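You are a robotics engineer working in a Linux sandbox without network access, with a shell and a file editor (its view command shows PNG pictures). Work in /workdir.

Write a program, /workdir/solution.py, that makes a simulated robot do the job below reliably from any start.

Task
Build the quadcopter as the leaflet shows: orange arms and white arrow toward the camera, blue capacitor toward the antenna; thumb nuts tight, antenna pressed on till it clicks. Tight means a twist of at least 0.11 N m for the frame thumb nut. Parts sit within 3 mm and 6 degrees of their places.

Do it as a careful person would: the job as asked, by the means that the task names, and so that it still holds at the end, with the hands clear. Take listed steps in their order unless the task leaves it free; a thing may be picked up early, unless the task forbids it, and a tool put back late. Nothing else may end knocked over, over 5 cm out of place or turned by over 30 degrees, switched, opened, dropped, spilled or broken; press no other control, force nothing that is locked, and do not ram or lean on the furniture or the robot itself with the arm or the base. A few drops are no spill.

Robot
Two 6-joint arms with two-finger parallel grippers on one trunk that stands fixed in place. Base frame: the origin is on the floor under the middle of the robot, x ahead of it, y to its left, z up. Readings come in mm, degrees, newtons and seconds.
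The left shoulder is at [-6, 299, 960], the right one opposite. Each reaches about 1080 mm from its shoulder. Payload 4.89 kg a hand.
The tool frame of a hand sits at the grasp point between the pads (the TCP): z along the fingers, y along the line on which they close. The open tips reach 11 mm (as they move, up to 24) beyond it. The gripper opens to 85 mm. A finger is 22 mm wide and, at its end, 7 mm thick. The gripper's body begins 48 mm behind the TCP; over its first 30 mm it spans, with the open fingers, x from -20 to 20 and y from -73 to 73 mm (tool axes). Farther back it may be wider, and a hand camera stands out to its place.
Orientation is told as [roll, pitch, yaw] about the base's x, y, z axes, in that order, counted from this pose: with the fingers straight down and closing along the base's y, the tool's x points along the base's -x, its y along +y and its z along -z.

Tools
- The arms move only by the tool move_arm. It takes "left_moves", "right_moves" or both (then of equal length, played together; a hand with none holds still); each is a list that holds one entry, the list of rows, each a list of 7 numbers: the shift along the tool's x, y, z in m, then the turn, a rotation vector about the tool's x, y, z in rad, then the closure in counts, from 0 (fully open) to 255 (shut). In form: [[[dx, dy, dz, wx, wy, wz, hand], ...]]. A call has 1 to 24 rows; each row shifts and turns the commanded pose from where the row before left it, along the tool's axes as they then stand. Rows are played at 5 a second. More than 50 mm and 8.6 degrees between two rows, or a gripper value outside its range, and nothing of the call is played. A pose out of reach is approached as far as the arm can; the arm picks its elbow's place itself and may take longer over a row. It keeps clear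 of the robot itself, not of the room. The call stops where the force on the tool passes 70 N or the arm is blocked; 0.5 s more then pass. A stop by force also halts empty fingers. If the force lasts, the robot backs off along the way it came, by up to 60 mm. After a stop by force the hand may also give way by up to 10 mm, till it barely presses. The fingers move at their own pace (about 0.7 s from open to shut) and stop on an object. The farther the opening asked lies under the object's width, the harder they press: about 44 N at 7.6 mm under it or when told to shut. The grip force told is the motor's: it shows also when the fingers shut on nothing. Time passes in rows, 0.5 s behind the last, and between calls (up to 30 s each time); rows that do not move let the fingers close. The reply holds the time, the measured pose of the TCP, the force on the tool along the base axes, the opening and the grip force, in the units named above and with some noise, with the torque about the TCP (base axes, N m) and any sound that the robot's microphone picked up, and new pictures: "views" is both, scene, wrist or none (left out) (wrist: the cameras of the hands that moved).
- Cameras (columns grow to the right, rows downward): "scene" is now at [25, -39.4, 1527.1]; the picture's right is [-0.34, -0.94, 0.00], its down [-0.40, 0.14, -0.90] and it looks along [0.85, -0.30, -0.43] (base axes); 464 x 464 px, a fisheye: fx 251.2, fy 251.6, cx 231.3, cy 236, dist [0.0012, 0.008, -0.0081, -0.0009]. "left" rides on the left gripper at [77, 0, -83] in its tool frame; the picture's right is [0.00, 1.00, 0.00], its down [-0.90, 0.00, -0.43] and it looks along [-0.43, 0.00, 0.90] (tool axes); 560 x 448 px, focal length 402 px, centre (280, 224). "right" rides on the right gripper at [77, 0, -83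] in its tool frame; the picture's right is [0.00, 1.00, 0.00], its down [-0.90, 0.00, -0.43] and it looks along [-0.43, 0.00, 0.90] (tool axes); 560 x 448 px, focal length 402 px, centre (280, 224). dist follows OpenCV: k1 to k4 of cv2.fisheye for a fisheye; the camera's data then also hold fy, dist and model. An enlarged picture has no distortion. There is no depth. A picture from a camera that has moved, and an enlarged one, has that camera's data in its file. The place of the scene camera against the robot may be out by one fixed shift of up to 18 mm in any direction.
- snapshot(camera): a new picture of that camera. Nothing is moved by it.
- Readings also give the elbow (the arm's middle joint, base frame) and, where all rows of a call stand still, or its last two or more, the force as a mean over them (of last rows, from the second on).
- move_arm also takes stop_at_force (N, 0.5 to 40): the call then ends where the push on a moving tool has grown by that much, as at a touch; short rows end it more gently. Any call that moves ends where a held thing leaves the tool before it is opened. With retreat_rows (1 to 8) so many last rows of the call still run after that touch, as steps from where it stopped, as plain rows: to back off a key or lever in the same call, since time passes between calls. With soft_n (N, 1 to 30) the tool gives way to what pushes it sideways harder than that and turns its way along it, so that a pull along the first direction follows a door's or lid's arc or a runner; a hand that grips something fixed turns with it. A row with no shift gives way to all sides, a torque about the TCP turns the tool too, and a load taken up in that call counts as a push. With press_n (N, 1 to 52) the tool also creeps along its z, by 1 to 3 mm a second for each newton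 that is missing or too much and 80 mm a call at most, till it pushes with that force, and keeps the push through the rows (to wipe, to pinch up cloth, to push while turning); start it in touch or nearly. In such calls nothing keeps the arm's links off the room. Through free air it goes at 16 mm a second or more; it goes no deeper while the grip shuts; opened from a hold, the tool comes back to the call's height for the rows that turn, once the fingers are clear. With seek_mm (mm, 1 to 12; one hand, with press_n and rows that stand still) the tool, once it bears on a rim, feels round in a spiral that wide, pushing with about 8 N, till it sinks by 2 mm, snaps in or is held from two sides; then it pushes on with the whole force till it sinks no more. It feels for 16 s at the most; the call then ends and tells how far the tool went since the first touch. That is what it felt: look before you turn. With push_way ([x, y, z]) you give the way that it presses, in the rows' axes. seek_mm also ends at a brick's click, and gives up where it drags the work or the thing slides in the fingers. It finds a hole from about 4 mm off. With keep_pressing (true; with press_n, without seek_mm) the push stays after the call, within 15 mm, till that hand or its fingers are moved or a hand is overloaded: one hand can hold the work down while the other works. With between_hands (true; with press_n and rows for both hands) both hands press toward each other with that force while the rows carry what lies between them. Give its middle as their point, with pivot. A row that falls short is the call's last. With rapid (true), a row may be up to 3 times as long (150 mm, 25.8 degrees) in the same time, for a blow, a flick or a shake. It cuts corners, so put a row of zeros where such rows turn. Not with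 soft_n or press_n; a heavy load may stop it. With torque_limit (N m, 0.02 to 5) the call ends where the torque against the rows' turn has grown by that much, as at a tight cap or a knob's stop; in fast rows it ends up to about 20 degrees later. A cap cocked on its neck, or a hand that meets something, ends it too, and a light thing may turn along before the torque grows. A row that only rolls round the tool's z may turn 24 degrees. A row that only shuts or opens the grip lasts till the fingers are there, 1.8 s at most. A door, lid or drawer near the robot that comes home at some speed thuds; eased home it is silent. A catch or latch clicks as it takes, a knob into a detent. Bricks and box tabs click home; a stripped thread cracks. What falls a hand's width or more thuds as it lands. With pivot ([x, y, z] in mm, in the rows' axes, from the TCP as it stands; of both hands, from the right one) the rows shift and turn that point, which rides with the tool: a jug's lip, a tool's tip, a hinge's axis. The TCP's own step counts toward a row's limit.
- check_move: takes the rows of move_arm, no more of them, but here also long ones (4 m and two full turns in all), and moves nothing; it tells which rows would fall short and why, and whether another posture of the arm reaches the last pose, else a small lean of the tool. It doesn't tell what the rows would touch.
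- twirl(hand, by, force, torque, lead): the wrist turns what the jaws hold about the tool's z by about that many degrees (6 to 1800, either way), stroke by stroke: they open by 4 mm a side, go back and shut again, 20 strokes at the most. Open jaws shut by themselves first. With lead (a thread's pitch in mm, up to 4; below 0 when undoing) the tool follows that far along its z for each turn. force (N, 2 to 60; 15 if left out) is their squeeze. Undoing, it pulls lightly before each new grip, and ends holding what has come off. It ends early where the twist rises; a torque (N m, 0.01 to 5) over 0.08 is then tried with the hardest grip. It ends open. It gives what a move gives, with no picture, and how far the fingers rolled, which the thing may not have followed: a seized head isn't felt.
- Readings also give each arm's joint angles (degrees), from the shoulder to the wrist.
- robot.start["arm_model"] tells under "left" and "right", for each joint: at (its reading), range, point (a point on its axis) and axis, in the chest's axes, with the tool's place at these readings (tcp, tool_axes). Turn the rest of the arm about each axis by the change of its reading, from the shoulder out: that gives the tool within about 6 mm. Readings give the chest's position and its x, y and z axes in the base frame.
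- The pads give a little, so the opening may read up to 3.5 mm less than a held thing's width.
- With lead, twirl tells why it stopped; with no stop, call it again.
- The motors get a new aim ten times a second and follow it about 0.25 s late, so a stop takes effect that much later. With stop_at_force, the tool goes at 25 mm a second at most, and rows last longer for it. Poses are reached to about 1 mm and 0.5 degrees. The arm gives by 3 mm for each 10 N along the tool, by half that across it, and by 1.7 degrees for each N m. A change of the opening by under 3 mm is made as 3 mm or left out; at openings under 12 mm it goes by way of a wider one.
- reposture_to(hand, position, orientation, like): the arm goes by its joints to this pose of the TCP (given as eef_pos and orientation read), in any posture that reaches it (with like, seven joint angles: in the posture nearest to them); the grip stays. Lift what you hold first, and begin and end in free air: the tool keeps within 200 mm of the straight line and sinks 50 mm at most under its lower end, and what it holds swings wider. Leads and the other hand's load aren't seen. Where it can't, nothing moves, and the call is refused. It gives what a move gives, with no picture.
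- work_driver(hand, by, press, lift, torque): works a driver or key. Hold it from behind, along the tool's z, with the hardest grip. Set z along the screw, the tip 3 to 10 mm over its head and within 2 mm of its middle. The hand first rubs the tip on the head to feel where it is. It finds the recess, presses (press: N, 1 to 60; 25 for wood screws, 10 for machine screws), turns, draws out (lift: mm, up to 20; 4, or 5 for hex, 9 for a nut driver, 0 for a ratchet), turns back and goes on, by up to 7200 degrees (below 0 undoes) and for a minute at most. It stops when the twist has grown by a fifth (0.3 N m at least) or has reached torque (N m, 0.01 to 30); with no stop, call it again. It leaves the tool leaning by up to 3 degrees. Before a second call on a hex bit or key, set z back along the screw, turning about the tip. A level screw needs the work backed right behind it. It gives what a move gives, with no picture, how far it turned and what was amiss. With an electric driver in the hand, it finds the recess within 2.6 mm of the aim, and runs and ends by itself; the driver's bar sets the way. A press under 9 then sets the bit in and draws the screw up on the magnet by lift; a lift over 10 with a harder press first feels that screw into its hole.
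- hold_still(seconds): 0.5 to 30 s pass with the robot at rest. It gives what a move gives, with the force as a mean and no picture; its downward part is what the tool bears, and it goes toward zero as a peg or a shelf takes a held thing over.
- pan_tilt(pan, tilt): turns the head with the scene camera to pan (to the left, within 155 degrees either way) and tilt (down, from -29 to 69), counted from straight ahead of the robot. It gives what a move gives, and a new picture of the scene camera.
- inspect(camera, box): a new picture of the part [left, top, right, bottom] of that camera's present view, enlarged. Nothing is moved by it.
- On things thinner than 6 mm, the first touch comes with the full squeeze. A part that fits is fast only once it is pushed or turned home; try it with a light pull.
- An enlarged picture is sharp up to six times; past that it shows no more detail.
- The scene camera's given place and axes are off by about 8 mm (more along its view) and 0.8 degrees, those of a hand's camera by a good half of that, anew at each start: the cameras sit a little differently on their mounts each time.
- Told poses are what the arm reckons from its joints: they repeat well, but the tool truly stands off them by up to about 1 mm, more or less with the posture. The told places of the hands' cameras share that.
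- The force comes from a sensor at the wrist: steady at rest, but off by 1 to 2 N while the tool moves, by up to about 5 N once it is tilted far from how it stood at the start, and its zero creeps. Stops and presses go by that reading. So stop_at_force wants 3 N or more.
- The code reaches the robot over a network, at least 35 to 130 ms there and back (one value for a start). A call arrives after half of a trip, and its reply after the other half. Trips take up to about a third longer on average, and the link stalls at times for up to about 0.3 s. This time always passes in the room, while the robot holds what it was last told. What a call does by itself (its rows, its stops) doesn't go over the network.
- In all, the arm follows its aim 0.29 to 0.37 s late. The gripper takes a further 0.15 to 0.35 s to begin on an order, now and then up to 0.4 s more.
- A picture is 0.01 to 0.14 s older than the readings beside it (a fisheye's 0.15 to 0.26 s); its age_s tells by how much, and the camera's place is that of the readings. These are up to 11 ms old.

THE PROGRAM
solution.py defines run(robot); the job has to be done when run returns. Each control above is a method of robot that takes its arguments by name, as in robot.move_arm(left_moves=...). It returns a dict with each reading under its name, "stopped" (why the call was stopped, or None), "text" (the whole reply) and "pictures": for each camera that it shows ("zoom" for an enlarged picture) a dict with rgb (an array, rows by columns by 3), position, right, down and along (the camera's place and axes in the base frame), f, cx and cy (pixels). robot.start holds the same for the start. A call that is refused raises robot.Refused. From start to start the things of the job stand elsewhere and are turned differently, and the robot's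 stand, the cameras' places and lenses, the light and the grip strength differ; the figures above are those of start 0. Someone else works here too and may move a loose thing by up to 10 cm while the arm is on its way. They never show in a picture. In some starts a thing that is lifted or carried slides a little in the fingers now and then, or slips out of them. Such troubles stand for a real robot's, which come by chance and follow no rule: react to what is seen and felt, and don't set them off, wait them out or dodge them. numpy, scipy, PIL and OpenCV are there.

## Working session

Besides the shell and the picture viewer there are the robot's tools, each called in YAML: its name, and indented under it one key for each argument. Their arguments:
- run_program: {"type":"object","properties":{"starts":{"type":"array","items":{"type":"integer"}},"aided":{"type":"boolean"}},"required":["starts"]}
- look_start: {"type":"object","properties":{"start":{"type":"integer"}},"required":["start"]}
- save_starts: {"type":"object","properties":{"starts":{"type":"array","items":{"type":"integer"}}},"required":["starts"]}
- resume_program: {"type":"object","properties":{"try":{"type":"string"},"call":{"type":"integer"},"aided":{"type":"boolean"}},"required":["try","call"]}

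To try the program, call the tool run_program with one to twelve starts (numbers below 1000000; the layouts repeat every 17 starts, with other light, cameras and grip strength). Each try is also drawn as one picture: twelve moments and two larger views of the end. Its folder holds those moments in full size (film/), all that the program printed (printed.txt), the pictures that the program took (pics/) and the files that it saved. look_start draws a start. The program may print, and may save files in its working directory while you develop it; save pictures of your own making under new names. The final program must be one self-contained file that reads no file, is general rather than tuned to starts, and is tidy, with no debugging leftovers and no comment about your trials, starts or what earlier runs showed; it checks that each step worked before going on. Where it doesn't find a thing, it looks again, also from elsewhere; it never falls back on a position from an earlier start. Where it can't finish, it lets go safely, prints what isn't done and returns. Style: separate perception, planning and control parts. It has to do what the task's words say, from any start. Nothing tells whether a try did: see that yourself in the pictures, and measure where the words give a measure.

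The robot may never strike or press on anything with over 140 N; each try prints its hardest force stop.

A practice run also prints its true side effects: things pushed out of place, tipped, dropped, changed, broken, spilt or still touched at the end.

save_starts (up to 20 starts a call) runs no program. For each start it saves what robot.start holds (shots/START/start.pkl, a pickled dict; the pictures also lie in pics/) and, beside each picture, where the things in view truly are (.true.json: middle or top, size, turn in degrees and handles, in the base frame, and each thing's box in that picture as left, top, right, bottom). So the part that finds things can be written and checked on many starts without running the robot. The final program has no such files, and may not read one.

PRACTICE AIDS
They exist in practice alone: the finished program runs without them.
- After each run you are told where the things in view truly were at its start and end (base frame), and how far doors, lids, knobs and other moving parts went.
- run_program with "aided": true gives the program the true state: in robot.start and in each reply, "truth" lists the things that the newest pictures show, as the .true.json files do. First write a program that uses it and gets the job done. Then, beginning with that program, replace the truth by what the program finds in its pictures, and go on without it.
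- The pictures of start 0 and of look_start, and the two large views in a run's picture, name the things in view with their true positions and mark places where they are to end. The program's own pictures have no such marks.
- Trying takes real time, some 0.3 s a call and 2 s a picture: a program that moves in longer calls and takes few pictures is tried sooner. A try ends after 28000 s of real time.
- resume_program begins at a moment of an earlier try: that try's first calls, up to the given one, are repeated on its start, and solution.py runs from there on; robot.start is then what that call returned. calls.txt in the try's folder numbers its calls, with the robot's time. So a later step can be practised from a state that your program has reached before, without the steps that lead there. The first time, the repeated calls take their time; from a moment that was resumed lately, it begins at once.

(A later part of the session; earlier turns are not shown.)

```bash
cd /workdir && cat src/b_shapes.py src/bb_kinds.py
```

```text
# ======================================================================================================
# Shapes: every thing is a set of convex, coloured pieces
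# ======================================================================================================

TABLE_Z = 740.0
TRAY_FLOOR = 4.0
CORNERS = [(1, 1), (1, -1), (-1, -1), (-1, 1)]
STUDS = [(32.0 * a, 21.0 * b) for a, b in CORNERS]
STACK_PINS = [(15.25 * a, 15.25 * b) for a, b in CORNERS]
CAMERA_PINS = [(62.0, 11.5), (62.0, -11.5)]
SOCKET = (-82.0, 0.0)
MOTOR = (106.5, 0.0)
STUD_TOP = 55.0
PEG_SPACING = 15.0


class Piece:
    """A convex solid of one colour. Holes are convex outlines that run through it along z."""

    def __init__(self, vertices, colour, holes=(), traced=True):
        self.vertices = np.asarray(vertices, float)
        self.colour = colour
        self.holes = [np.asarray(hole, float) for hole in holes]
        self.traced = traced and colour != "metal"
        hull = ConvexHull(self.vertices)
        self.triangles = self.vertices[hull.simplices]
        self.planes = np.unique(hull.equations.round(5), axis=0)
        self.hole_planes = [ConvexHull(hole).equations for hole in self.holes]
        self.low, self.high = self.vertices.min(0), self.vertices.max(0)
        self.centre = (self.low + self.high) / 2
        self.radius = np.linalg.norm(self.vertices - self.centre, axis=1).max()

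    def moved(self, frame, traced=True):
        """The piece at another pose, which has to be upright if the piece has holes."""
        holes = [place(frame, at_height(hole, 0))[:, :2] for hole in self.holes]
        return Piece(place(frame, self.vertices), self.colour, holes, self.traced and traced)

    def entry(self, origin, rays):
        """How far along each unit ray the piece is met; infinite where it is missed."""
        result = np.full(len(rays), np.inf)
        offset = self.centre - origin
        near = np.flatnonzero((rays @ offset) ** 2 >= offset @ offset - self.radius ** 2)
        if not len(near):
            return result
        rays = rays[near]
        slope = rays @ self.planes[:, :3].T
        slope[np.abs(slope) < 1e-9] = 1e-9
        reach = -(self.planes[:, :3] @ origin + self.planes[:, 3]) / slope
        enters = np.where(slope < 0, reach, -np.inf).max(1)
        hit = (enters < np.where(slope > 0, reach, np.inf).min(1)) & (enters > 0)
        for planes in self.hole_planes:
            through = hit.copy()
            for z in (self.low[2], self.high[2]):
                spot = origin[:2] + rays[:, :2] * ((z - origin[2]) / (rays[:, 2:] + 1e-12))
                through &= (spot @ planes[:, :2].T + planes[:, 2]).max(1) < 0
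            hit &= ~through
        result[near[hit]] = enters[hit]
        return result

    def surface(self, spacing):
        """Points spread over the piece's faces."""
        points = [self.vertices]
        for a, b, c in self.triangles:
            steps = int(max(np.linalg.norm(b - a), np.linalg.norm(c - a), np.linalg.norm(c - b)) / spacing) + 1
            u, v = np.mgrid[:steps + 1, :steps + 1].reshape(2, -1) / steps
            inside = u + v <= 1 + 1e-9
            points.append(a + u[inside, None] * (b - a) + v[inside, None] * (c - a))
        return thinned(np.vstack(points), spacing * 0.7)


def thinned(points, spacing):
    cells = (points / spacing).round().astype(np.int64) @ (1, 1 << 20, 1 << 40)
    return points[np.unique(cells, return_index=True)[1]]


def circle(diameter, at=(0, 0), sides=20, start=0.0):
    angles = np.radians(start + np.arange(sides) * 360 / sides)
    return np.asarray(at) + diameter / 2 * np.c_[np.cos(angles), np.sin(angles)]


def rectangle(x0, x1, y0, y1):
    return np.array([(x0, y0), (x1, y0), (x1, y1), (x0, y1)], float)


def mirrored(upper_half):
    """A counter-clockwise outline from its corners with y > 0, listed from front to back."""
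    upper_half = np.asarray(upper_half, float)
    return np.vstack([upper_half, upper_half[::-1] * (1, -1)])


def rounded(outline, cut):
    """The outline with each corner bent round, from that far before it to that far behind it."""
    points = []
    cuts = np.broadcast_to(cut, len(outline))
    for before, corner, after, size in zip(np.roll(outline, 1, 0), outline, np.roll(outline, -1, 0), cuts):
        a, b = corner + size * unit(before - corner), corner + size * unit(after - corner)
        points += [(1 - t) ** 2 * a + 2 * t * (1 - t) * corner + t ** 2 * b for t in (0, 1 / 3, 2 / 3, 1)]
    return np.array(points)


def at_height(outline, z):
    return np.c_[outline, np.full(len(outline), float(z))]


def slab(outline, z0, z1, colour, holes=(), traced=True):
    return Piece(np.vstack([at_height(outline, z0), at_height(outline, z1)]), colour, holes, traced)


def box(x0, x1, y0, y1, z0, z1, colour, traced=True):
    return slab(rectangle(x0, x1, min(y0, y1), max(y0, y1)), z0, z1, colour, traced=traced)


def turned(profile, colour, at=(0, 0), traced=True):
    """A round piece from its (diameter, height) pairs."""
    return Piece(np.vstack([at_height(circle(d, at), z) for d, z in profile]), colour, traced=traced)


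def bore(diameter, z, at=(0, 0)):
    """The dark mouth of a deep hole in a face at height z."""
    return turned([(diameter, z - 0.02), (diameter, z + 0.02)], "bore", at)


def arrow(tail, neck, tip, shaft, head, z, colour):
    return [box(tail, neck, -shaft / 2, shaft / 2, z, z + 0.15, colour),
            slab(np.array([(neck, -head / 2), (tip, 0), (neck, head / 2)]), z, z + 0.15, colour)]


def bottom_plate_pieces():
    outline = rounded(mirrored([(78, 17.95), (40, 28.9), (-40, 28.9), (-92.9, 9.95)]), 6.9)
    windows = [rounded(rectangle(-8.1, 8.1, -9.1, 9.1), 4.2), rounded(rectangle(-68.1, -49.9, -5.1, 5.1), 4.2)]
    pieces = [slab(outline, 8.8, 10.8, "black", windows)] + arrow(49, 56, 63.1, 3.4, 9.9, 11.1, "orange")
    for x, y in STUDS:
        peg = (x - np.sign(x) * PEG_SPACING / 2 ** 0.5, y - np.sign(y) * PEG_SPACING / 2 ** 0.5)
        pieces += [turned([(14, 0), (14, 8.8)], "black", (x, y), traced=False),
                   turned([(4, 11), (4, 43.2)], "metal", (x, y)),
                   turned([(4.06, 43.2), (4.06, STUD_TOP - 1.2), (1.9, STUD_TOP)], "steel", (x, y)),
                   turned([(4, 11), (4, 14.3), (2, 15.6)], "metal", peg)]
    pieces += [turned([(3.6, 11), (3.6, 21.5), (1.6, 23)], "metal", at) for at in CAMERA_PINS]
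    return pieces + [turned([(14, 0), (14, 8.8)], "black", (-80, 0), traced=False),
                     slab(circle(11, SOCKET, 6, 30), 11.1, 14.8, "gold"),
                     turned([(6, 14.8), (6, 21.8), (4.6, 22.8)], "gold", SOCKET)]


def motor_arm_pieces(colour):
    root = rounded(mirrored([(35, 5.6), (10, 6.5), (-20.5, 6.5)]), [0.1, 5, 4.4, 4.4, 5, 0.1])
    sleeve = [at_height(rectangle(35, 63, -6.2, 6.2), z) for z in (0.1, 7)]
    return [slab(root, 0.15, 4.85, "black", [circle(4.45), circle(4.45, (-PEG_SPACING, 0))]),
            box(20, 35, -3.3, 3.3, 4.85, 7, "black"),
            Piece(np.vstack(sleeve + [at_height(rectangle(35.6, 62.4, -5.55, 5.55), 7.8)]), colour),
            slab(mirrored([(82, 6), (63, 5.8)]), 0.15, 4.85, "black"), box(63, 93, -3.3, 3.3, 4.85, 7, "black"),
            slab(np.vstack([[(82, 6), (82, -6)], circle(30, MOTOR)]), 0.15, 4.85, "black"),
            turned([(18, -11), (27.5, -1), (27.5, 0.15)], colour, MOTOR, traced=False),
            turned([(28.2, 4.85), (28.2, 20.6)], "black", MOTOR),
            turned([(28, 20.6), (25, 21.8)], "metal", MOTOR), turned([(5, 21.8), (5, 38)], "metal", MOTOR)]


def clamp_plate_pieces():
    holes = [circle(4.45, at) for at in STUDS] + [circle(16.2)]
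    pieces = [slab(rounded(rectangle(-40.9, 40.9, -28.9, 28.9), 8.8), 0.2, 2.3, "black", holes)]
    for at in STACK_PINS:
        pieces += [slab(circle(5.9, at, 6), 2.5, 5.5, "steel"),
                   turned([(3, 5.5), (3, 22.5), (1.4, 24)], "metal", at)]
    return pieces


def grommets(colour):
    pieces = []
    for at in STACK_PINS:
        pieces += [turned([(6.5, 0), (7.25, 1.2), (7.25, 3.2)], colour, at, traced=False),
                   turned([(7.25, 4.9), (7.25, 6.9), (6.5, 8)], colour, at), bore(3.8, 8, at)]
    return pieces


def speed_controller_pieces():
    can = turned([(8.7, 0), (9.7, 0.6), (9.7, 14.7), (8.7, 15.3)], "blue")
    return grommets("purple") + [
        slab(rounded(rectangle(-20.9, 20.9, -20.9, 20.9), 3.8), 3.3, 4.9, "green"),
        box(-10.4, 10.4, -16.9, 16.9, 4.9, 7.9, "red"), box(-11, 11, -17, 17, 0.2, 3.3, "black", traced=False),
        box(-11.5, 11.5, 17.5, 20.9, 4.9, 5, "metal"), box(-11.5, 11.5, -20.9, -17.5, 4.9, 5, "metal"),
        box(-23, -19, -2.5, 2.5, 4.9, 6, "metal"), can.moved(shift(-38.2, 0, 5.1) @ turn("y", 90))]


def flight_controller_pieces():
    return grommets("yellow") + arrow(2, 10, 18, 3.9, 11.2, 4.95, "white") + [
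        slab(rounded(rectangle(-19.45, 19.45, -19.45, 19.45), 4), 3.3, 4.95, "blue"),
        box(-10, 0, -5, 5, 4.95, 6, "black"), box(-17, -11.8, -8.2, 8.2, 4.95, 5.5, "metal"),
        box(-6, 6, 14, 18.9, 4.95, 7.85, "white"), box(-4.4, 4.4, -19.3, -12.3, 4.95, 8, "metal"),
        box(-11, 11, -15, 15, 0.2, 3.3, "black", traced=False)]


def nose_camera_pieces():
    lens = turned([(13.5, -1), (16, 4), (16, 8.6), (12, 11.3)], "black")
    pieces = [box(-9.9, 7.6, -16, 16, 0, 4.8, "crimson"), box(-8.9, 4.8, -9.4, 9.4, 4.8, 24.6, "black"),
              lens.moved(shift(6, 0, 16.3) @ turn("y", 75))]
    for side in (1, -1):
        pieces += [slab(rounded(rectangle(-10, 6.9, *sorted((9.4 * side, 16 * side))), 1.2), 4.8, 24, "crimson"),
                   bore(4.3, 24, (0, 11.6 * side))]
    return pieces


def standoff_pieces():
    return [turned([(10.2, 0), (11, 0.5), (11, 27.5), (10.2, 28)], "red")]


def top_plate_pieces():
    outline = rounded(mirrored([(67.9, 16.9), (40, 28.9), (-40, 28.9), (-67.9, 16.9)]), 6.8)
    holes = [circle(4.45, at) for at in STUDS]
    holes += [rounded(rectangle(-10.9, 10.9, y - 1.6, y + 1.6), 1.2) for y in (22.5, -22.5)]
    holes += [rounded(rectangle(x - 4.55, x + 4.55, -8.05, 8.05), 3.2) for x in (56.4, -56.4)]
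    return [slab(outline, 0.2, 2.3, "black", holes), box(-45.8, 45.8, -9.9, 9.9, 2.5, 3.75, "grey")]


def nut_pieces():
    return [turned([(13, 0), (13, 2.8)], "gold"), turned([(17.9, 2.8), (17.9, 11.9)], "gold"),
            bore(4.15, 11.9), bore(4.15, 0)]


def antenna_pieces():
    return [turned([(12.5, 0), (12.5, 9)], "gold"), turned([(12, 9), (12, 18), (6, 20)], "black"),
            turned([(5.1, 20), (5.1, 53)], "black"),
            turned([(6.3, 53), (17.7, 57.4), (17.7, 69.9), (14.6, 72)], "red")]


def tray_pieces(length, ribs, pegs=()):
    """A tray whose x axis points away from the robot, with its label at the near side."""
    a, b, rim = 112, length / 2, 10.5
    pieces = [slab(rounded(rectangle(-a, a, -b, b), 8), 0, TRAY_FLOOR, "tray"),
              box(-104, -94, -46, 46, TRAY_FLOOR, TRAY_FLOOR + 0.2, "metal")]
    pieces += [box(4 - a, a - 4, side * (b - 3.5), side * b, TRAY_FLOOR, rim, "tray") for side in (1, -1)]
    pieces += [box(x, x + 3.5, 4 - b, b - 4, TRAY_FLOOR, rim, "tray") for x in (-a, a - 3.5)]
    pieces += [box(x - p, x + p, y - q, y + q, TRAY_FLOOR, top, "tray") for x, y, p, q, top in ribs]
    return pieces + [turned([(4, TRAY_FLOOR), (4, 16)], "tray", at) for at in pegs]


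def leaflet_pieces():
    """The standing leaflet, with its origin in the middle of its lower front edge."""
    return [Piece([(x, y, z) for y in (210, -210) for x, z in ((0, 0), (120, 265), (193, 0))], "white")]


FINGER_WIDTH = 22.0
FULLY_OPEN = 85.2


def fingertip(opening):
    """How far the fingers' ends lie beyond the TCP."""
    return float(np.interp(opening, [0, 11, 18.5, 32.5, 45, 58.5, 72.5, 85.2],
                           [24.3, 24.6, 24.5, 23.6, 21.9, 19.6, 15.7, 11.1]))


def hand_pieces(opening, closing_to=None):
    """The gripper in its tool frame: two pads, their links, and the housings of the drive and the camera.
    With closing_to, the pads fill the room that they sweep."""
    half, edge = opening / 2, FINGER_WIDTH / 2
    closing_to = opening if closing_to is None else closing_to
    pads, links = [], []
    for side in (1, -1):
        def level(x, inner, outer, z):
            return [(a * x, side * y, z) for a in (1, -1) for y in (inner, outer)]
        tip, root = fingertip(closing_to), fingertip(opening) - 37
        pads.append(Piece(level(edge, closing_to / 2, half + 7, tip) + level(edge, closing_to / 2, half + 14, root),
                          "hand"))
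        links.append(Piece(level(14, half + 2, half + 17, root) + level(20, half + 2, half + 31, root - 22)
                           + level(20, 5, half / 2 + 52, -78), "hand"))
    return pads + links + [box(-38, 38, -44, 44, -150, -62, "hand"), box(38, 105, -28, 28, -125, -62, "hand"),
                           turned([(125, -300), (125, -140)], "hand")]


class Shape:
    """Pieces that belong together."""

    def __init__(self, pieces):
        self.pieces = pieces
        self.vertices = np.vstack([piece.vertices for piece in pieces])
        self.low, self.high = self.vertices.min(0), self.vertices.max(0)
        self.centre = (self.low + self.high) / 2
        self.radius = np.linalg.norm(self.vertices - self.centre, axis=1).max()

    @cached_property
    def skin(self):
        return thinned(np.vstack([piece.surface(1.2) for piece in self.pieces]), 0.8)

    @cached_property
    def rough_skin(self):
        return thinned(self.skin, 4.0)


@dataclass(eq=False)
class Body:
    """A shape at a pose."""
    shape: Shape
    pose: np.ndarray

    @property
    def pieces(self):
        return self.shape.pieces

    @property
    def centre(self):
        return place(self.pose, self.shape.centre)

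    def at(self, new_pose):
        return Body(self.shape, new_pose)

    def vertices(self):
        return place(self.pose, self.shape.vertices)

    def crossed_by(self, origin, rays):
        """Whether any of the unit rays, given in the body's frame, comes near it."""
        offset = self.shape.centre - origin
        return bool(((rays @ offset) ** 2 >= offset @ offset - self.shape.radius ** 2).any())


# ======================================================================================================
# The kit: how each part is gripped, how it may lie, and where it goes
# ======================================================================================================

@dataclass(eq=False)
class Grip:
    tool: np.ndarray    # the tool's pose in the part's frame
    width: float
    cost: float
    fits: bool          # whether the part can be fitted with it, or only moved


def grips(width, spots, tilts=(0, 15, 30), sides=(0, 180), frame=np.eye(4), fits=True):
    """Grips that close along the y axis of a frame on the part. Each spot is the x and z of the fingertips and
    a cost. The hand may lean by the tilts in the plane of its pads, with its camera on either side."""
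    found = []
    for (x, z, cost), side, tilt in itertools.product(spots, sides, sorted({*tilts, *(-t for t in tilts)})):
        tips = frame @ shift(x, 0, z + 6 * np.sin(np.radians(abs(tilt)))) @ turn("z", side)
        tool = tips @ turn("y", tilt) @ FINGERS_DOWN @ shift(z=-fingertip(width))
        found.append(Grip(tool, width, cost + abs(tilt) / 12 + (tilt < 0) * 0.3 + (side != 0) * 0.7, fits))
    return found


class Kind(Shape):
    """A kind of part. Turns are the moves that leave it looking and fitting the same; rests are the ways in
    which it can lie on a flat floor, the proper one first; slide is how far it goes down over its pins;
    perch is how high above the floor it may be expected, for parts that lie on ribs or on other parts;
    foot is the point about which it may rock as it lies."""

    def __init__(self, name, pieces, key_colour, grip_list=(), slide=0.0, turns=(np.eye(4),), rests=(np.eye(4),),
                 perch=0.0, foot=None):
        super().__init__(pieces)
        self.name, self.key_colour, self.grips = name, key_colour, grip_list
        self.slide, self.perch, self.foot = slide, perch, foot
        self.turns = np.array(turns)
        self.rests = [raised(rest, -place(rest, self.vertices)[:, 2].min()) for rest in rests]
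        self.round = len(turns) > 2
        self.key = Shape([piece for piece in pieces if piece.colour == key_colour and piece.traced])

    def turned_like(self, frame, model):
        """Of the poses that look the same as this one, the one that is nearest to the model."""
        return min(frame @ self.turns, key=lambda option: angle_between(option, model))


HALF_TURNS = [np.eye(4), turn("z", 180)]
ROUND = [turn("z", angle) for angle in range(0, 360, 15)]
SHALLOW, STEEP = (0, 10, 20, 30), (0, 15, 30, 45)
PLATE_DEPTHS = ((-3, 0), (-1, 0.6), (0.8, 2.5))


def motor_arm(colour):
    by_motor = [grips(28, [(0, 11, 3)], STEEP, [0], shift(*MOTOR) @ spin, fits=False) for spin in ROUND[::2]]
    by_bar = grips(12.4, [(49, -3, 0), (49, 0.8, 0.8)]) + grips(12, [(72, -2, 2.5), (24, 0.8, 2.5)])
    return Kind(f"{colour} motor arm", motor_arm_pieces(colour), colour, sum(by_motor, by_bar), slide=44,
                rests=[turn("y", -5.2), np.eye(4)], foot=(*MOTOR, -11))


BOTTOM_PLATE = Kind("bottom plate", bottom_plate_pieces(), "black", grips(58, [(0, 4, 0), (0, 7, 1)], STEEP))
ORANGE_ARM, TEAL_ARM = motor_arm("orange"), motor_arm("teal")
CLAMP_PLATE = Kind("clamp plate", clamp_plate_pieces(), "black",
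                   grips(58, [(x, z, abs(x) / 12 + cost) for x in (0, 10, -10, 20, -20) for z, cost in PLATE_DEPTHS],
                         SHALLOW, [0]), slide=39, turns=HALF_TURNS, perch=9)
SPEED_CONTROLLER = Kind("speed controller", speed_controller_pieces(), "red",
                        grips(42, [(x, 1, abs(x) / 6) for x in (0, 7, -7)], SHALLOW), slide=18.5)
FLIGHT_CONTROLLER = Kind("flight controller", flight_controller_pieces(), "blue",
                         grips(39, [(x, 1, abs(x) / 6) for x in (0, 7, -7)], SHALLOW)
                         + grips(39, [(0, 1, 0.5), (0, 2.7, 1.5)], SHALLOW, frame=turn("z", 90)), slide=10.5)
NOSE_CAMERA = Kind("nose camera", nose_camera_pieces(), "crimson",
                   grips(32, [(-1.5, 6, 0), (-1.5, 11, 0.4), (3, 11, 1)], STEEP), slide=12)
STANDOFF = Kind("standoff", standoff_pieces(), "red",
                grips(10.5, [(0, 13, 0), (0, 19, 0.8), (5, 15, 1), (-5, 15, 1)], STEEP, [0])
                + grips(10.5, [(3.3, 8, 1), (-3.3, 8, 1)], [45], [0], fits=False), slide=36.5,
                turns=ROUND + [shift(z=28) @ turn("x", 180) @ spin for spin in ROUND],
                rests=[np.eye(4), turn("y", 90)])
TOP_PLATE = Kind("top plate", top_plate_pieces(), "black",
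                 grips(58, [(x, z, abs(x) / 15 + cost) for x in (0, 12, -12, 25, -25) for z, cost in PLATE_DEPTHS],
                       SHALLOW, [0]), slide=8.5, turns=HALF_TURNS, perch=9)
NUT = Kind("thumb nut", nut_pieces(), "gold",
           grips(17, [(0, 3, 0)], [0], [0])
           + grips(17, [(0, 3, 0.1), (5, 3, 0.8), (-5, 3, 0.8), (0, 7.5, 2)], STEEP, [0], fits=False),
           slide=6, turns=ROUND)
ANTENNA = Kind("antenna", antenna_pieces(), "red", grips(17.6, [(0, 53, 0)], STEEP, [0]), slide=8, turns=ROUND,
               rests=[np.eye(4), turn("y", 87.5)])

ARM_TRAY = Kind("arm tray", tray_pieces(270, [(x, -4.5, 14, 3.5, 15) for x in (-67.5, -17.5, 32.5, 82.5)]), "tray")
PLATE_TRAY = Kind("plate tray", tray_pieces(280, [(56, y, 17.5, 3.5, 13) for y in (14, -24.5)]
                                            + [(x, -106, 3.5, 20, 13) for x in (-30, 40)],
                                            [(-25.5, y) for y in (107.5, 61, 14.5, -31)]), "tray")
LEAFLET = Kind("leaflet", leaflet_pieces(), "white")

# The steps of the leaflet: each part with its seat in the bottom plate's frame.
LEAFLET_STEPS = [
    *[(ORANGE_ARM if x > 0 else TEAL_ARM, shift(x, y, 11) @ turn("z", np.sign(y) * (45 if x > 0 else 135)))
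      for x, y in STUDS],
    (CLAMP_PLATE, shift(z=16)),
    (SPEED_CONTROLLER, shift(z=21.5)),
    (FLIGHT_CONTROLLER, shift(z=29.5)),
    (NOSE_CAMERA, shift(CAMERA_PINS[0][0], 0, 11)),
    *[(STANDOFF, shift(x, y, 18.5)) for x, y in STUDS],
    (TOP_PLATE, shift(z=46.5)),
    *[(NUT, shift(*STUDS[corner], 49)) for corner in (0, 2, 1, 3)],
    (ANTENNA, shift(*SOCKET, 15)),
]
KIT = Counter([BOTTOM_PLATE] + [kind for kind, _ in LEAFLET_STEPS])
FINISHED_DRONE = Shape(BOTTOM_PLATE.pieces + [p.moved(seat) for kind, seat in LEAFLET_STEPS for p in kind.pieces])
```

```bash
cd /workdir && cat src/c_vision.py src/cc_finding.py
```

```text
# ======================================================================================================
# Perception
# ======================================================================================================

# How the surfaces look once the camera's colour cast is taken out; the first shade is the usual one.
SHADES = {
    "mat": [(78, 118, 97), (42, 68, 55)],
    "tray": [(178, 170, 150), (110, 104, 90)],
    "black": [(46, 46, 45), (26, 25, 24), (68, 68, 67)],
    "grey": [(135, 137, 138)],
    "white": [(232, 234, 228)],
    "steel": [(190, 190, 186), (150, 152, 148)],
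    "orange": [(215, 115, 57), (145, 80, 44)],
    "teal": [(50, 145, 146), (48, 112, 113)],
    "red": [(165, 42, 35), (125, 32, 24), (82, 36, 28), (205, 55, 45), (135, 62, 52)],
    "crimson": [(168, 54, 72), (108, 42, 52), (215, 75, 100)],
    "gold": [(170, 132, 42), (120, 95, 42), (235, 205, 92), (245, 240, 180)],
    "yellow": [(190, 158, 62)],
    "purple": [(113, 78, 162), (80, 55, 120)],
    "blue": [(56, 75, 124), (53, 62, 92), (108, 118, 160)],
    "green": [(52, 91, 63)],
}
ALIKE = [{"gold", "yellow"}, {"mat", "green"}, {"white", "steel", "grey"}]
COLOUR_AXES = np.array([[1 / 3, 1 / 3, 1 / 3], [1, -1, 0], [0.5, 0.5, -1]]) * [[0.6], [1], [1]]


def tone(rgb):
    """Brightness and two colour opponents; their differences do not depend on exposure or colour cast."""
    return np.log(np.asarray(rgb, np.float32) + 12) @ COLOUR_AXES.T.astype(np.float32)


def colour_step(inside, outside):
    """The direction in which the tone changes on passing from the outside colour (the mat, if there is none) to
    the inside one. Brightness counts for little, since shadows and gloss change it too."""
    if "bore" in (inside, outside):
        return np.array([-1.0 if inside == "bore" else 1.0, 0, 0])
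    return unit((tone(SHADES[inside][0]) - tone(SHADES[outside or "mat"][0])) * (0.15, 1, 1))


PICTURE = np.array([560.0, 448.0])
FOCAL = 401.5
CAMERA_TILT = 25.5
CAMERA_MOUNT = shift(76.7, 0, -82.9) @ turn("y", -CAMERA_TILT) @ turn("z", 90)


@dataclass
class Eye:
    """What has been learnt about a hand's camera: how it sits on its mount, and its colour cast."""
    error: np.ndarray = field(default_factory=lambda: np.eye(4))
    gains: np.ndarray = field(default_factory=lambda: np.ones(3))


class View:
    """A picture, the place of the camera that took it, and the hand as it stood in the way."""

    def __init__(self, picture, eye, hand):
        left, _, right = np.linalg.svd(np.stack([picture[k] for k in ("right", "down", "along")], 1))
        self.told = pose(picture["position"], left @ right)
        self.eye = eye
        self.focal = float(picture["f"])
        self.centre = np.array([picture["cx"], picture["cy"]]) - 0.5
        self.raw = picture["rgb"]
        self.size = np.array(self.raw.shape[1::-1])
        self.hand = hand

    @cached_property
    def rgb(self):
        return cv2.GaussianBlur(self.raw.astype(np.float32) * np.float32(self.eye.gains), (0, 0), 0.7)

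    @property
    def pose(self):
        return self.told @ self.eye.error

    def project(self, points):
        local = place(inverse(self.pose), points)
        return self.centre + self.focal * local[..., :2] / np.maximum(local[..., 2:], 1.0)

    def rays(self, pixels):
        local = np.concatenate([(pixels - self.centre) / self.focal, np.ones(pixels.shape[:-1] + (1,))], -1)
        return unit(local) @ self.pose[:3, :3].T

    def on_plane(self, pixels, z):
        rays = self.rays(pixels)
        return self.pose[:3, 3] + rays * (z - self.pose[2, 3]) / np.minimum(rays[..., 2:], -1e-3)

    def holds(self, pixels, border=0):
        return ((pixels >= border) & (pixels <= self.size - 1 - border)).all(-1)

    def faces(self, body):
        """Whether any of the body lies within the picture."""
        return bool(self.holds(self.project(place(body.pose, body.shape.rough_skin))).any())

    def cast(self, pixels, bodies):
        """For each pixel: the range of what is met first, and its piece (None where nothing is)."""
        rays = self.rays(pixels)
        nearest, met = np.full(len(rays), np.inf), np.full(len(rays), None, object)
        for body in bodies:
            origin, local = place(inverse(body.pose), self.pose[:3, 3]), rays @ body.pose[:3, :3]
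            if not body.crossed_by(origin, local):
                continue
            for piece in body.pieces:
                reach = piece.entry(origin, local)
                closer = reach < nearest
                nearest[closer], met[closer] = reach[closer], piece
        return nearest, met

    def hand_mask(self, margin):
        mask = np.zeros(self.rgb.shape[:2], np.uint8)
        for piece in self.hand.pieces:
            corners = np.clip(self.project(place(self.hand.pose, piece.vertices)), -2e4, 2e4)
            cv2.fillConvexPoly(mask, cv2.convexHull(corners.astype(np.int32)), 1)
        return cv2.dilate(mask, np.ones((2 * margin + 1,) * 2, np.uint8)) > 0


@dataclass
class Contour:
    """Points of a body's colour edges as one view should show them."""
    points: np.ndarray      # in the body's frame
    normals: np.ndarray     # in the picture, pointing out of the piece
    steps: np.ndarray       # the change of tone to expect
    weights: np.ndarray


def rims(piece, frame, view):
    """The closed lines that may show as edges: each with the sense of its outward normal, and whether it is
    the crease between a plate's lit top and its darker side."""
    pixels = view.project(place(frame, piece.vertices)).astype(np.float32)
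    yield piece.vertices[cv2.convexHull(pixels, returnPoints=False).ravel()], 1, False
    if piece.holes:
        yield piece.vertices[piece.vertices[:, 2] == piece.high[2]], 1, True
    for hole in piece.holes:
        yield at_height(hole, piece.low[2]), -1, False
        yield at_height(hole, piece.high[2]), -1, False
        yield at_height(hole, piece.high[2]), -1, True


def expected_contour(view, body, others=(), spacing=5.0):
    """Walks round each piece and keeps the stretches that are in plain sight and part two colours."""
    points, normals, owners, creases = [], [], [], []
    for piece in (piece for piece in body.pieces if piece.traced):
        for line, sense, crease in rims(piece, body.pose, view):
            line = np.vstack([line, line[:1]])
            pixels = view.project(place(body.pose, line))
            sides = np.diff(pixels, axis=0)
            run = np.r_[0, np.cumsum(np.linalg.norm(sides, axis=1) + 1e-9)]
            count = int(np.clip(run[-1] / spacing, 8, 1500))
            marks = (np.arange(count) + 0.5) * run[-1] / count
            side = np.searchsorted(run, marks) - 1
            share = (marks - run[side]) / (run[side + 1] - run[side])
            area = (pixels[:-1, 0] * sides[:, 1] - pixels[:-1, 1] * sides[:, 0]).sum()
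            points.append(line[side] + share[:, None] * (line[side + 1] - line[side]))
            normals.append(unit(sides[side, ::-1] * (1, -1)) * np.sign(area) * sense)
            owners += [piece] * count
            creases += [crease] * count
    pixels = view.project(place(body.pose, np.vstack(points)))
    shown = view.holds(pixels, 4)
    points, normals, pixels = np.vstack(points)[shown], np.vstack(normals)[shown], pixels[shown]
    owners, creases = np.array(owners, object)[shown], np.array(creases)[shown]
    ranges = np.linalg.norm(place(body.pose, points) - view.pose[:3, 3], axis=1)
    probes = np.vstack([pixels + step * normals for step in (-0.6, 0.6, -2.5, 2.5)])
    reach, met = (a.reshape(4, -1) for a in view.cast(probes, [body, view.hand, *others]))
    keep, steps = [], []
    for i, piece in enumerate(owners):
        inside, outside, deep_inside, far_outside = (None if m is None else m.colour for m in met[:, i])
        plain = met[0, i] is piece and deep_inside == inside and reach[1, i] > ranges[i] - 0.5
        if plain and creases[i] and met[3, i] is piece:
            keep.append(i)
            steps.append((inside, "bore"))
        elif plain and not creases[i] and not {outside, far_outside} & {inside, "metal", "hand"}:
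            keep.append(i)
            steps.append((inside, outside))
    table = {pair: colour_step(*pair) for pair in set(steps)}
    weights = np.minimum(spacing * ranges[keep] / view.focal / 3.0, 1.0)
    return Contour(points[keep], normals[keep], np.array([table[pair] for pair in steps]).reshape(-1, 3), weights)


def find_edges(view, frame, contour, reach):
    """Looks along each normal for the expected change of tone; gives the pixels and which were found."""
    world = place(frame, contour.points)
    pixels = view.project(world)
    scale = view.focal / np.linalg.norm(world - view.pose[:3, 3], axis=1)
    limit = np.maximum(reach * scale, 2.0)
    span = int(min(limit.max(), 70)) + 4
    offsets = np.arange(-span, span + 1)
    profile = 0
    for aside in (-1.5, 0, 1.5):
        middle = pixels + aside * contour.normals[:, ::-1] * (1, -1)
        grid = (middle[:, None] + offsets[:, None] * contour.normals[:, None]).astype(np.float32)
        profile = profile + cv2.remap(view.rgb, grid, None, cv2.INTER_LINEAR, borderMode=cv2.BORDER_REPLICATE) / 3
    along = np.einsum("nkc,nc->nk", tone(profile), contour.steps)
    contrast = along[:, :-4] - along[:, 4:]
    slope = np.linalg.norm(profile[:, 2:] - profile[:, :-2], axis=2)
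    before, here, after, offsets = slope[:, :-2], slope[:, 1:-1], slope[:, 2:], offsets[2:-2]
    valid = (here >= before) & (here > after) & (contrast > 0.07) & (np.abs(offsets) <= limit[:, None])
    merit = valid * np.minimum(contrast, 0.4) * np.exp(-0.7 * (offsets / limit[:, None]) ** 2)
    best = (np.arange(len(merit)), merit.argmax(1))
    bend = np.minimum(before[best] - 2 * here[best] + after[best], -1e-6)
    offset = offsets[best[1]] + np.clip(0.5 * (before[best] - after[best]) / bend, -0.5, 0.5)
    return pixels + offset[:, None] * contour.normals, merit[best] > 0, np.minimum(contrast[best] / 0.25, 1.0)


def edge_terms(view, frame, contour, targets):
    """Edge misses in mm, how they change with a shift and turn of the body and of the camera, and mm per pixel."""
    world = place(frame, contour.points)
    local = (world - view.pose[:3, 3]) @ view.pose[:3, :3]
    pixel_size = local[:, 2] / view.focal
    misses = ((view.project(world) - targets) * contour.normals).sum(1) * pixel_size
    in_camera = np.c_[contour.normals, -(contour.normals * local[:, :2]).sum(1) / local[:, 2]]
    in_world = in_camera @ view.pose[:3, :3].T
    by_body = np.c_[in_world, np.cross(world - frame[:3, 3], in_world)]
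    return misses, by_body, -np.c_[in_camera, np.cross(local, in_camera)], pixel_size


def belief(shifts, turns, axes=np.eye(3), lever=(0, 0, 0)):
    """How firmly a pose is held to its guess, from the doubt in mm along and in degrees about these axes.
    The shifts are those of the point that lies at lever from the pose's origin."""
    frame = np.block([[np.eye(3), np.zeros((3, 3))], [np.cross(np.eye(3), lever), np.eye(3)]])
    frame = frame @ np.kron(np.eye(2), axes[:3, :3])
    return frame @ np.diag(np.r_[np.broadcast_to(shifts, 3), np.radians(np.broadcast_to(turns, 3))] ** -2.0) @ frame.T


MOUNT_BELIEF = belief((3, 3, 7), 0.5)
SWELL = 0.4     # pixels


def departure(frame, guess):
    return np.r_[frame[:3, 3] - guess[:3, 3], to_vector(frame[:3, :3] @ guess[:3, :3].T)]


@dataclass
class Fit:
    pose: np.ndarray
    support: float      # the share of the expected edges that lie where they should
    length: float       # how much edge that is, in mm
    doubt: np.ndarray   # the standard errors of the pose


def fit_bodies(bodies, views, beliefs, reaches, others=(), calibrate=False):
    """Moves the bodies till their edges match the views. With calibrate, the camera's mount is fitted too.
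    Blur and bevels make things look a little fatter or thinner, so each body's swell is fitted as well."""
    guesses, frames, swells = [body.pose for body in bodies], [body.pose for body in bodies], np.zeros(len(bodies))
    eye, count = views[0].eye, 6 * len(bodies)
    prior = block_diag(*beliefs, MOUNT_BELIEF * (1 if calibrate else 1e12), np.eye(len(bodies)) / SWELL ** 2)
    for reach in reaches:
        matches = []
        for view, (k, body) in itertools.product(views, enumerate(bodies)):
            rest = [other.at(frame) for other, frame in zip(bodies, frames) if other is not body]
            contour = expected_contour(view, body.at(frames[k]), [*rest, *others], 5.0 if reach < 1.5 else 8.0)
            if len(contour.points):
                matches.append((view, k, contour, *find_edges(view, frames[k], contour, reach)))
        for narrowing in (0.6, 0.4, 0.3, 0.2, 0.2):
            drift = [departure(frame, guess) for frame, guess in zip(frames, guesses)]
            normal = prior.copy()
            pull = prior @ np.r_[np.ravel(drift), departure(eye.error, np.eye(4)) * calibrate, swells]
            agreed, expected = np.zeros(len(bodies)), np.full(len(bodies), 1e-6)
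            for view, k, contour, targets, found, clarity in matches:
                misses, by_body, by_camera, pixel_size = edge_terms(view, frames[k], contour, targets)
                misses += swells[k] * pixel_size
                noise = np.hypot(0.12, 0.4 * pixel_size)
                weight = found * clarity * contour.weights / (1 + (misses / np.maximum(narrowing * reach, noise)) ** 2)
                jacobian = np.zeros((len(misses), len(prior)))
                jacobian[:, 6 * k:6 * k + 6], jacobian[:, count:count + 6] = by_body, by_camera
                jacobian[:, count + 6 + k] = pixel_size
                normal += jacobian.T @ (jacobian * (weight / noise ** 2)[:, None])
                pull += jacobian.T @ (weight / noise ** 2 * misses)
                agreed[k] += contour.weights[found & (np.abs(misses) < 2.5 * noise)].sum()
                expected[k] += contour.weights.sum()
            step = -np.linalg.solve(normal, pull)
            *steps, mount_step = step[:count + 6].reshape(-1, 6)
            frames = [pose(f[:3, 3] + s[:3], from_vector(s[3:]) @ f[:3, :3]) for f, s in zip(frames, steps)]
            swells += step[count + 6:]
            if calibrate:
                eye.error = eye.error @ pose(mount_step[:3], from_vector(mount_step[3:]))
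    doubts = np.sqrt(np.diag(np.linalg.inv(normal)))[:count].reshape(-1, 6)
    DEV['swell'] = swells  #dev
    return [Fit(f, a / e, 3 * a, d) for f, a, e, d in zip(frames, agreed, expected, doubts)]


def fit_body(body, views, firmness, reaches, others=()):
    return fit_bodies([body], views, [firmness], reaches, others)[0]


COLOURS = [*SHADES, "metal", "bore"]
BLANK, UNTOLD = 255, COLOURS.index("green")     # in a sketch: nothing, and what cannot be told from the mat


def colour_chances(rgb):
    """For each colour and pixel, the chance that the pixel shows that colour."""
    tones = tone(rgb) / np.float32((0.17, 0.11, 0.13))
    weights = []
    for shades in SHADES.values():
        gaps = [((tones - centre) ** 2).sum(-1) for centre in tone(shades) / np.float32((0.17, 0.11, 0.13))]
        weights.append((1 + np.min(gaps, 0) / 4) ** -4)
    own = dict(zip(SHADES, weights / (np.sum(weights, 0) + 1e-3)))
    chances = {name: sum(own[n] for n in next((group for group in ALIKE if name in group), [name])) for name in own}
    return chances | dict.fromkeys(("metal", "bore"), 1 - chances["mat"] - chances["tray"])


def evenly_exposed(rgb):
    """The picture, brightened or darkened till the mat and the trays have their usual shades."""
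    sample = rgb[::6, ::6]
    chances = colour_chances(sample)
    ratios = np.concatenate([sample[chances[name] > 0.8][:, 1] / SHADES[name][0][1] for name in ("mat", "tray")])
    return rgb / np.float32(np.percentile(ratios, 60)) if len(ratios) > 200 else rgb


def colour_gains(pictures):
    """The factors that take a camera's colour cast out, from the green of the mat in its pictures."""
    rgb = np.vstack([picture[::4, ::4].reshape(-1, 3) for picture in pictures]).astype(float)
    green = (rgb[:, 1] > 1.15 * rgb[:, 0]) & (rgb[:, 1] > rgb[:, 2]) & (rgb[:, 1] > 50)
    if green.sum() < 200:
        raise Trouble("the bench's mat is not in sight")
    gains = SHADES["mat"][0] / np.median(rgb[green], 0)
    return gains / gains[1]


@dataclass
class Match:
    """How well a body explains a view, in shares of the body's area."""
    pose: np.ndarray
    area: float = 0.0       # in square mm
    in_sight: float = 0.0
    agreement: float = 0.0  # what has the body's colours
    bare: float = 0.0       # what shows the bare bench instead
    gain: float = 0.0       # the agreement that no known part accounts for, less what is bare
    key: float = 0.0        # the agreement within the pieces of its key colour

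    @property
    def merit(self):
        return self.gain * self.area ** 0.75

    @property
    def present(self):
        return self.agreement - self.bare > 0.45 * self.in_sight

    @property
    def convincing(self):
        return self.in_sight > 0.5 and self.agreement - self.bare > 0.25 and self.gain > 0.15 and self.key > 0.3


class Sight:
    """A view sorted into colours at about a pixel per mm, and how much of it the known things explain."""

    def __init__(self, view, outline=None):
        self.view = view
        middle = view.on_plane(view.size / 2, TABLE_Z)
        self.scale = float(np.clip(np.linalg.norm(middle - view.pose[:3, 3]) / view.focal / 0.7, 0.1, 1))
        rgb = cv2.resize(view.rgb, None, fx=self.scale, fy=self.scale, interpolation=cv2.INTER_AREA)
        self.chances = colour_chances(evenly_exposed(rgb))
        self.clear = cv2.resize(np.float32(~view.hand_mask(3)), rgb.shape[1::-1], interpolation=cv2.INTER_NEAREST)
        if outline is not None:
            pixels = np.stack(np.meshgrid(*map(np.arange, rgb.shape[1::-1])), -1)
            self.clear *= inset(outline, view.on_plane(self.to_view(pixels), TABLE_Z)) > 1
        self.bare = self.chances["mat"] + self.chances["tray"]
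        self.open = self.clear.copy()      # what no known part explains
        self.found_patches = {}

    def to_view(self, pixels):
        return (pixels + 0.5) / self.scale - 0.5

    def project(self, points):
        return (self.view.project(points) + 0.5) * self.scale - 0.5

    def pixels_per_mm(self, point):
        return self.scale * self.view.focal / np.linalg.norm(point - self.view.pose[:3, 3], axis=-1)

    def sketch(self, body):
        """The body's colours as the view should show them, and the pixel of that picture's top left corner."""
        world = body.vertices()
        pixels = np.clip(self.project(world), -300, np.array(self.clear.shape[::-1]) + 300)
        corner = np.floor(pixels.min(0)).astype(int)
        canvas = np.full((np.ceil(pixels.max(0)).astype(int) - corner + 1)[::-1], BLANK, np.uint8)
        points = np.int32((pixels - corner) * 8)
        starts = np.cumsum([0] + [len(piece.vertices) for piece in body.pieces])
        for k in np.argsort(np.maximum.reduceat(world[:, 2], starts[:-1]), kind="stable"):
            piece = body.pieces[k]
            rim = cv2.convexHull(points[starts[k]:starts[k + 1]])
            cv2.fillConvexPoly(canvas, rim, COLOURS.index(piece.colour), shift=3)
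            for hole in piece.holes:
                if np.ptp(hole, axis=0).min() > 8:
                    rim = self.project(place(body.pose, at_height(hole, piece.high[2])))
                    cv2.fillConvexPoly(canvas, np.int32((rim - corner) * 8), BLANK, shift=3)
        return canvas, corner

    def claim(self, body):
        """Counts the body as known."""
        self.found_patches = {}
        canvas, corner = self.sketch(body)
        canvas = cut_out(canvas, -corner, self.clear.shape, BLANK)
        for number in np.unique(canvas[canvas != BLANK]):
            area = cv2.dilate(np.uint8(canvas == number), np.ones((3, 3), np.uint8)) > 0
            self.open[area] *= np.clip(1 - 1.5 * self.chances[COLOURS[number]][area], 0, 1)

    def blank_out(self, body):
        canvas, corner = self.sketch(body)
        area = np.uint8(cut_out(canvas, -corner, self.clear.shape, BLANK) != BLANK)
        self.clear *= cv2.dilate(area, np.ones((7, 7), np.uint8)) == 0
        self.open *= self.clear

    def match(self, body, reach=0.0):
        """The best match for the body when it is shifted along the bench by up to reach."""
        canvas, corner = self.sketch(body)
        span = int(reach * self.pixels_per_mm(body.centre))
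        corner, size = corner - span, np.add(canvas.shape, 2 * span)
        clear, unexplained, bare = (cut_out(image, corner, size) for image in (self.clear, self.open, self.bare))
        stencils = {COLOURS[n]: np.float32(canvas == n) for n in np.unique(canvas) if n not in (BLANK, UNTOLD)}
        if not stencils:
            return Match(body.pose)
        chances = {name: cut_out(self.chances[name], corner, size) for name in stencils}
        gains = sum(cv2.matchTemplate(chances[name] * unexplained - bare * clear, stencil, cv2.TM_CCORR)
                    for name, stencil in stencils.items())
        row, column = np.unravel_index(np.argmax(gains), gains.shape)
        window = np.s_[row:row + canvas.shape[0], column:column + canvas.shape[1]]
        whole = sum(stencils.values())
        area, seen = whole.sum(), clear[window] * whole
        shares = {name: (chances[name][window] * stencil * seen).sum() for name, stencil in stencils.items()}
        key = getattr(body.shape, "key_colour", None)
        pixel = self.to_view(self.project(body.centre) + (column - span, row - span))
        moved = shift(*(self.view.on_plane(pixel, body.centre[2]) - body.centre)) @ body.pose
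        return Match(moved, area / self.pixels_per_mm(body.centre) ** 2, seen.sum() / area, sum(shares.values()) / area,
                     (bare[window] * seen).sum() / area, gains[row, column] / area,
                     shares[key] / stencils[key].sum() if key in shares else 0.0)

    def best_match(self, shape, poses, reach, step):
        """The best match near any of the poses, whose headings lie that step apart."""
        matches = sorted((self.match(Body(shape, frame), reach) for frame in poses), key=lambda match: -match.merit)[:4]
        while step > 2:
            step /= 2
            matches = [max(match, *(self.match(Body(shape, spun(match.pose, shape.centre, angle)), 3)
                                    for angle in (step, -step)), key=lambda match: match.merit) for match in matches]
        return max(matches, key=lambda match: match.merit)

    def patches(self, kind):
        """The pixels in the middles of the unexplained patches that have the kind's key colour."""
        colour = kind.key_colour
        if colour not in self.found_patches:
            mask = np.uint8(self.chances[colour] * self.open > 0.5)
            if colour == "black":
                mask = cv2.morphologyEx(mask, cv2.MORPH_OPEN, np.ones((5, 5), np.uint8))
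            _, _, stats, middles = cv2.connectedComponentsWithStats(mask)
            middles = self.to_view(middles[1:])
            areas = stats[1:, cv2.CC_STAT_AREA] / self.pixels_per_mm(self.view.on_plane(middles, TABLE_Z)) ** 2
            self.found_patches[colour] = middles, areas
        middles, areas = self.found_patches[colour]
        return [tuple(middle) for middle in middles[areas > 15 + 0.05 * np.prod((kind.key.high - kind.key.low)[:2])]]


def cut_out(image, corner, size, fill=0):
    """The part of the image with this top left corner (column, row) and size (rows, columns)."""
    result = np.full(size, fill, image.dtype)
    low, high = np.maximum(corner[::-1], 0), np.minimum(corner[::-1] + size, image.shape)
    if (high > low).all():
        (top, left), (bottom, right) = low - corner[::-1], high - corner[::-1]
        result[top:bottom, left:right] = image[low[0]:high[0], low[1]:high[1]]
    return result


def inset(outline, points):
    """How far the points lie inside an outline, given as lines that have it on their negative side."""
    return -(np.asarray(points)[..., :2] @ outline[:, :2].T + outline[:, 2]).max(-1)
```

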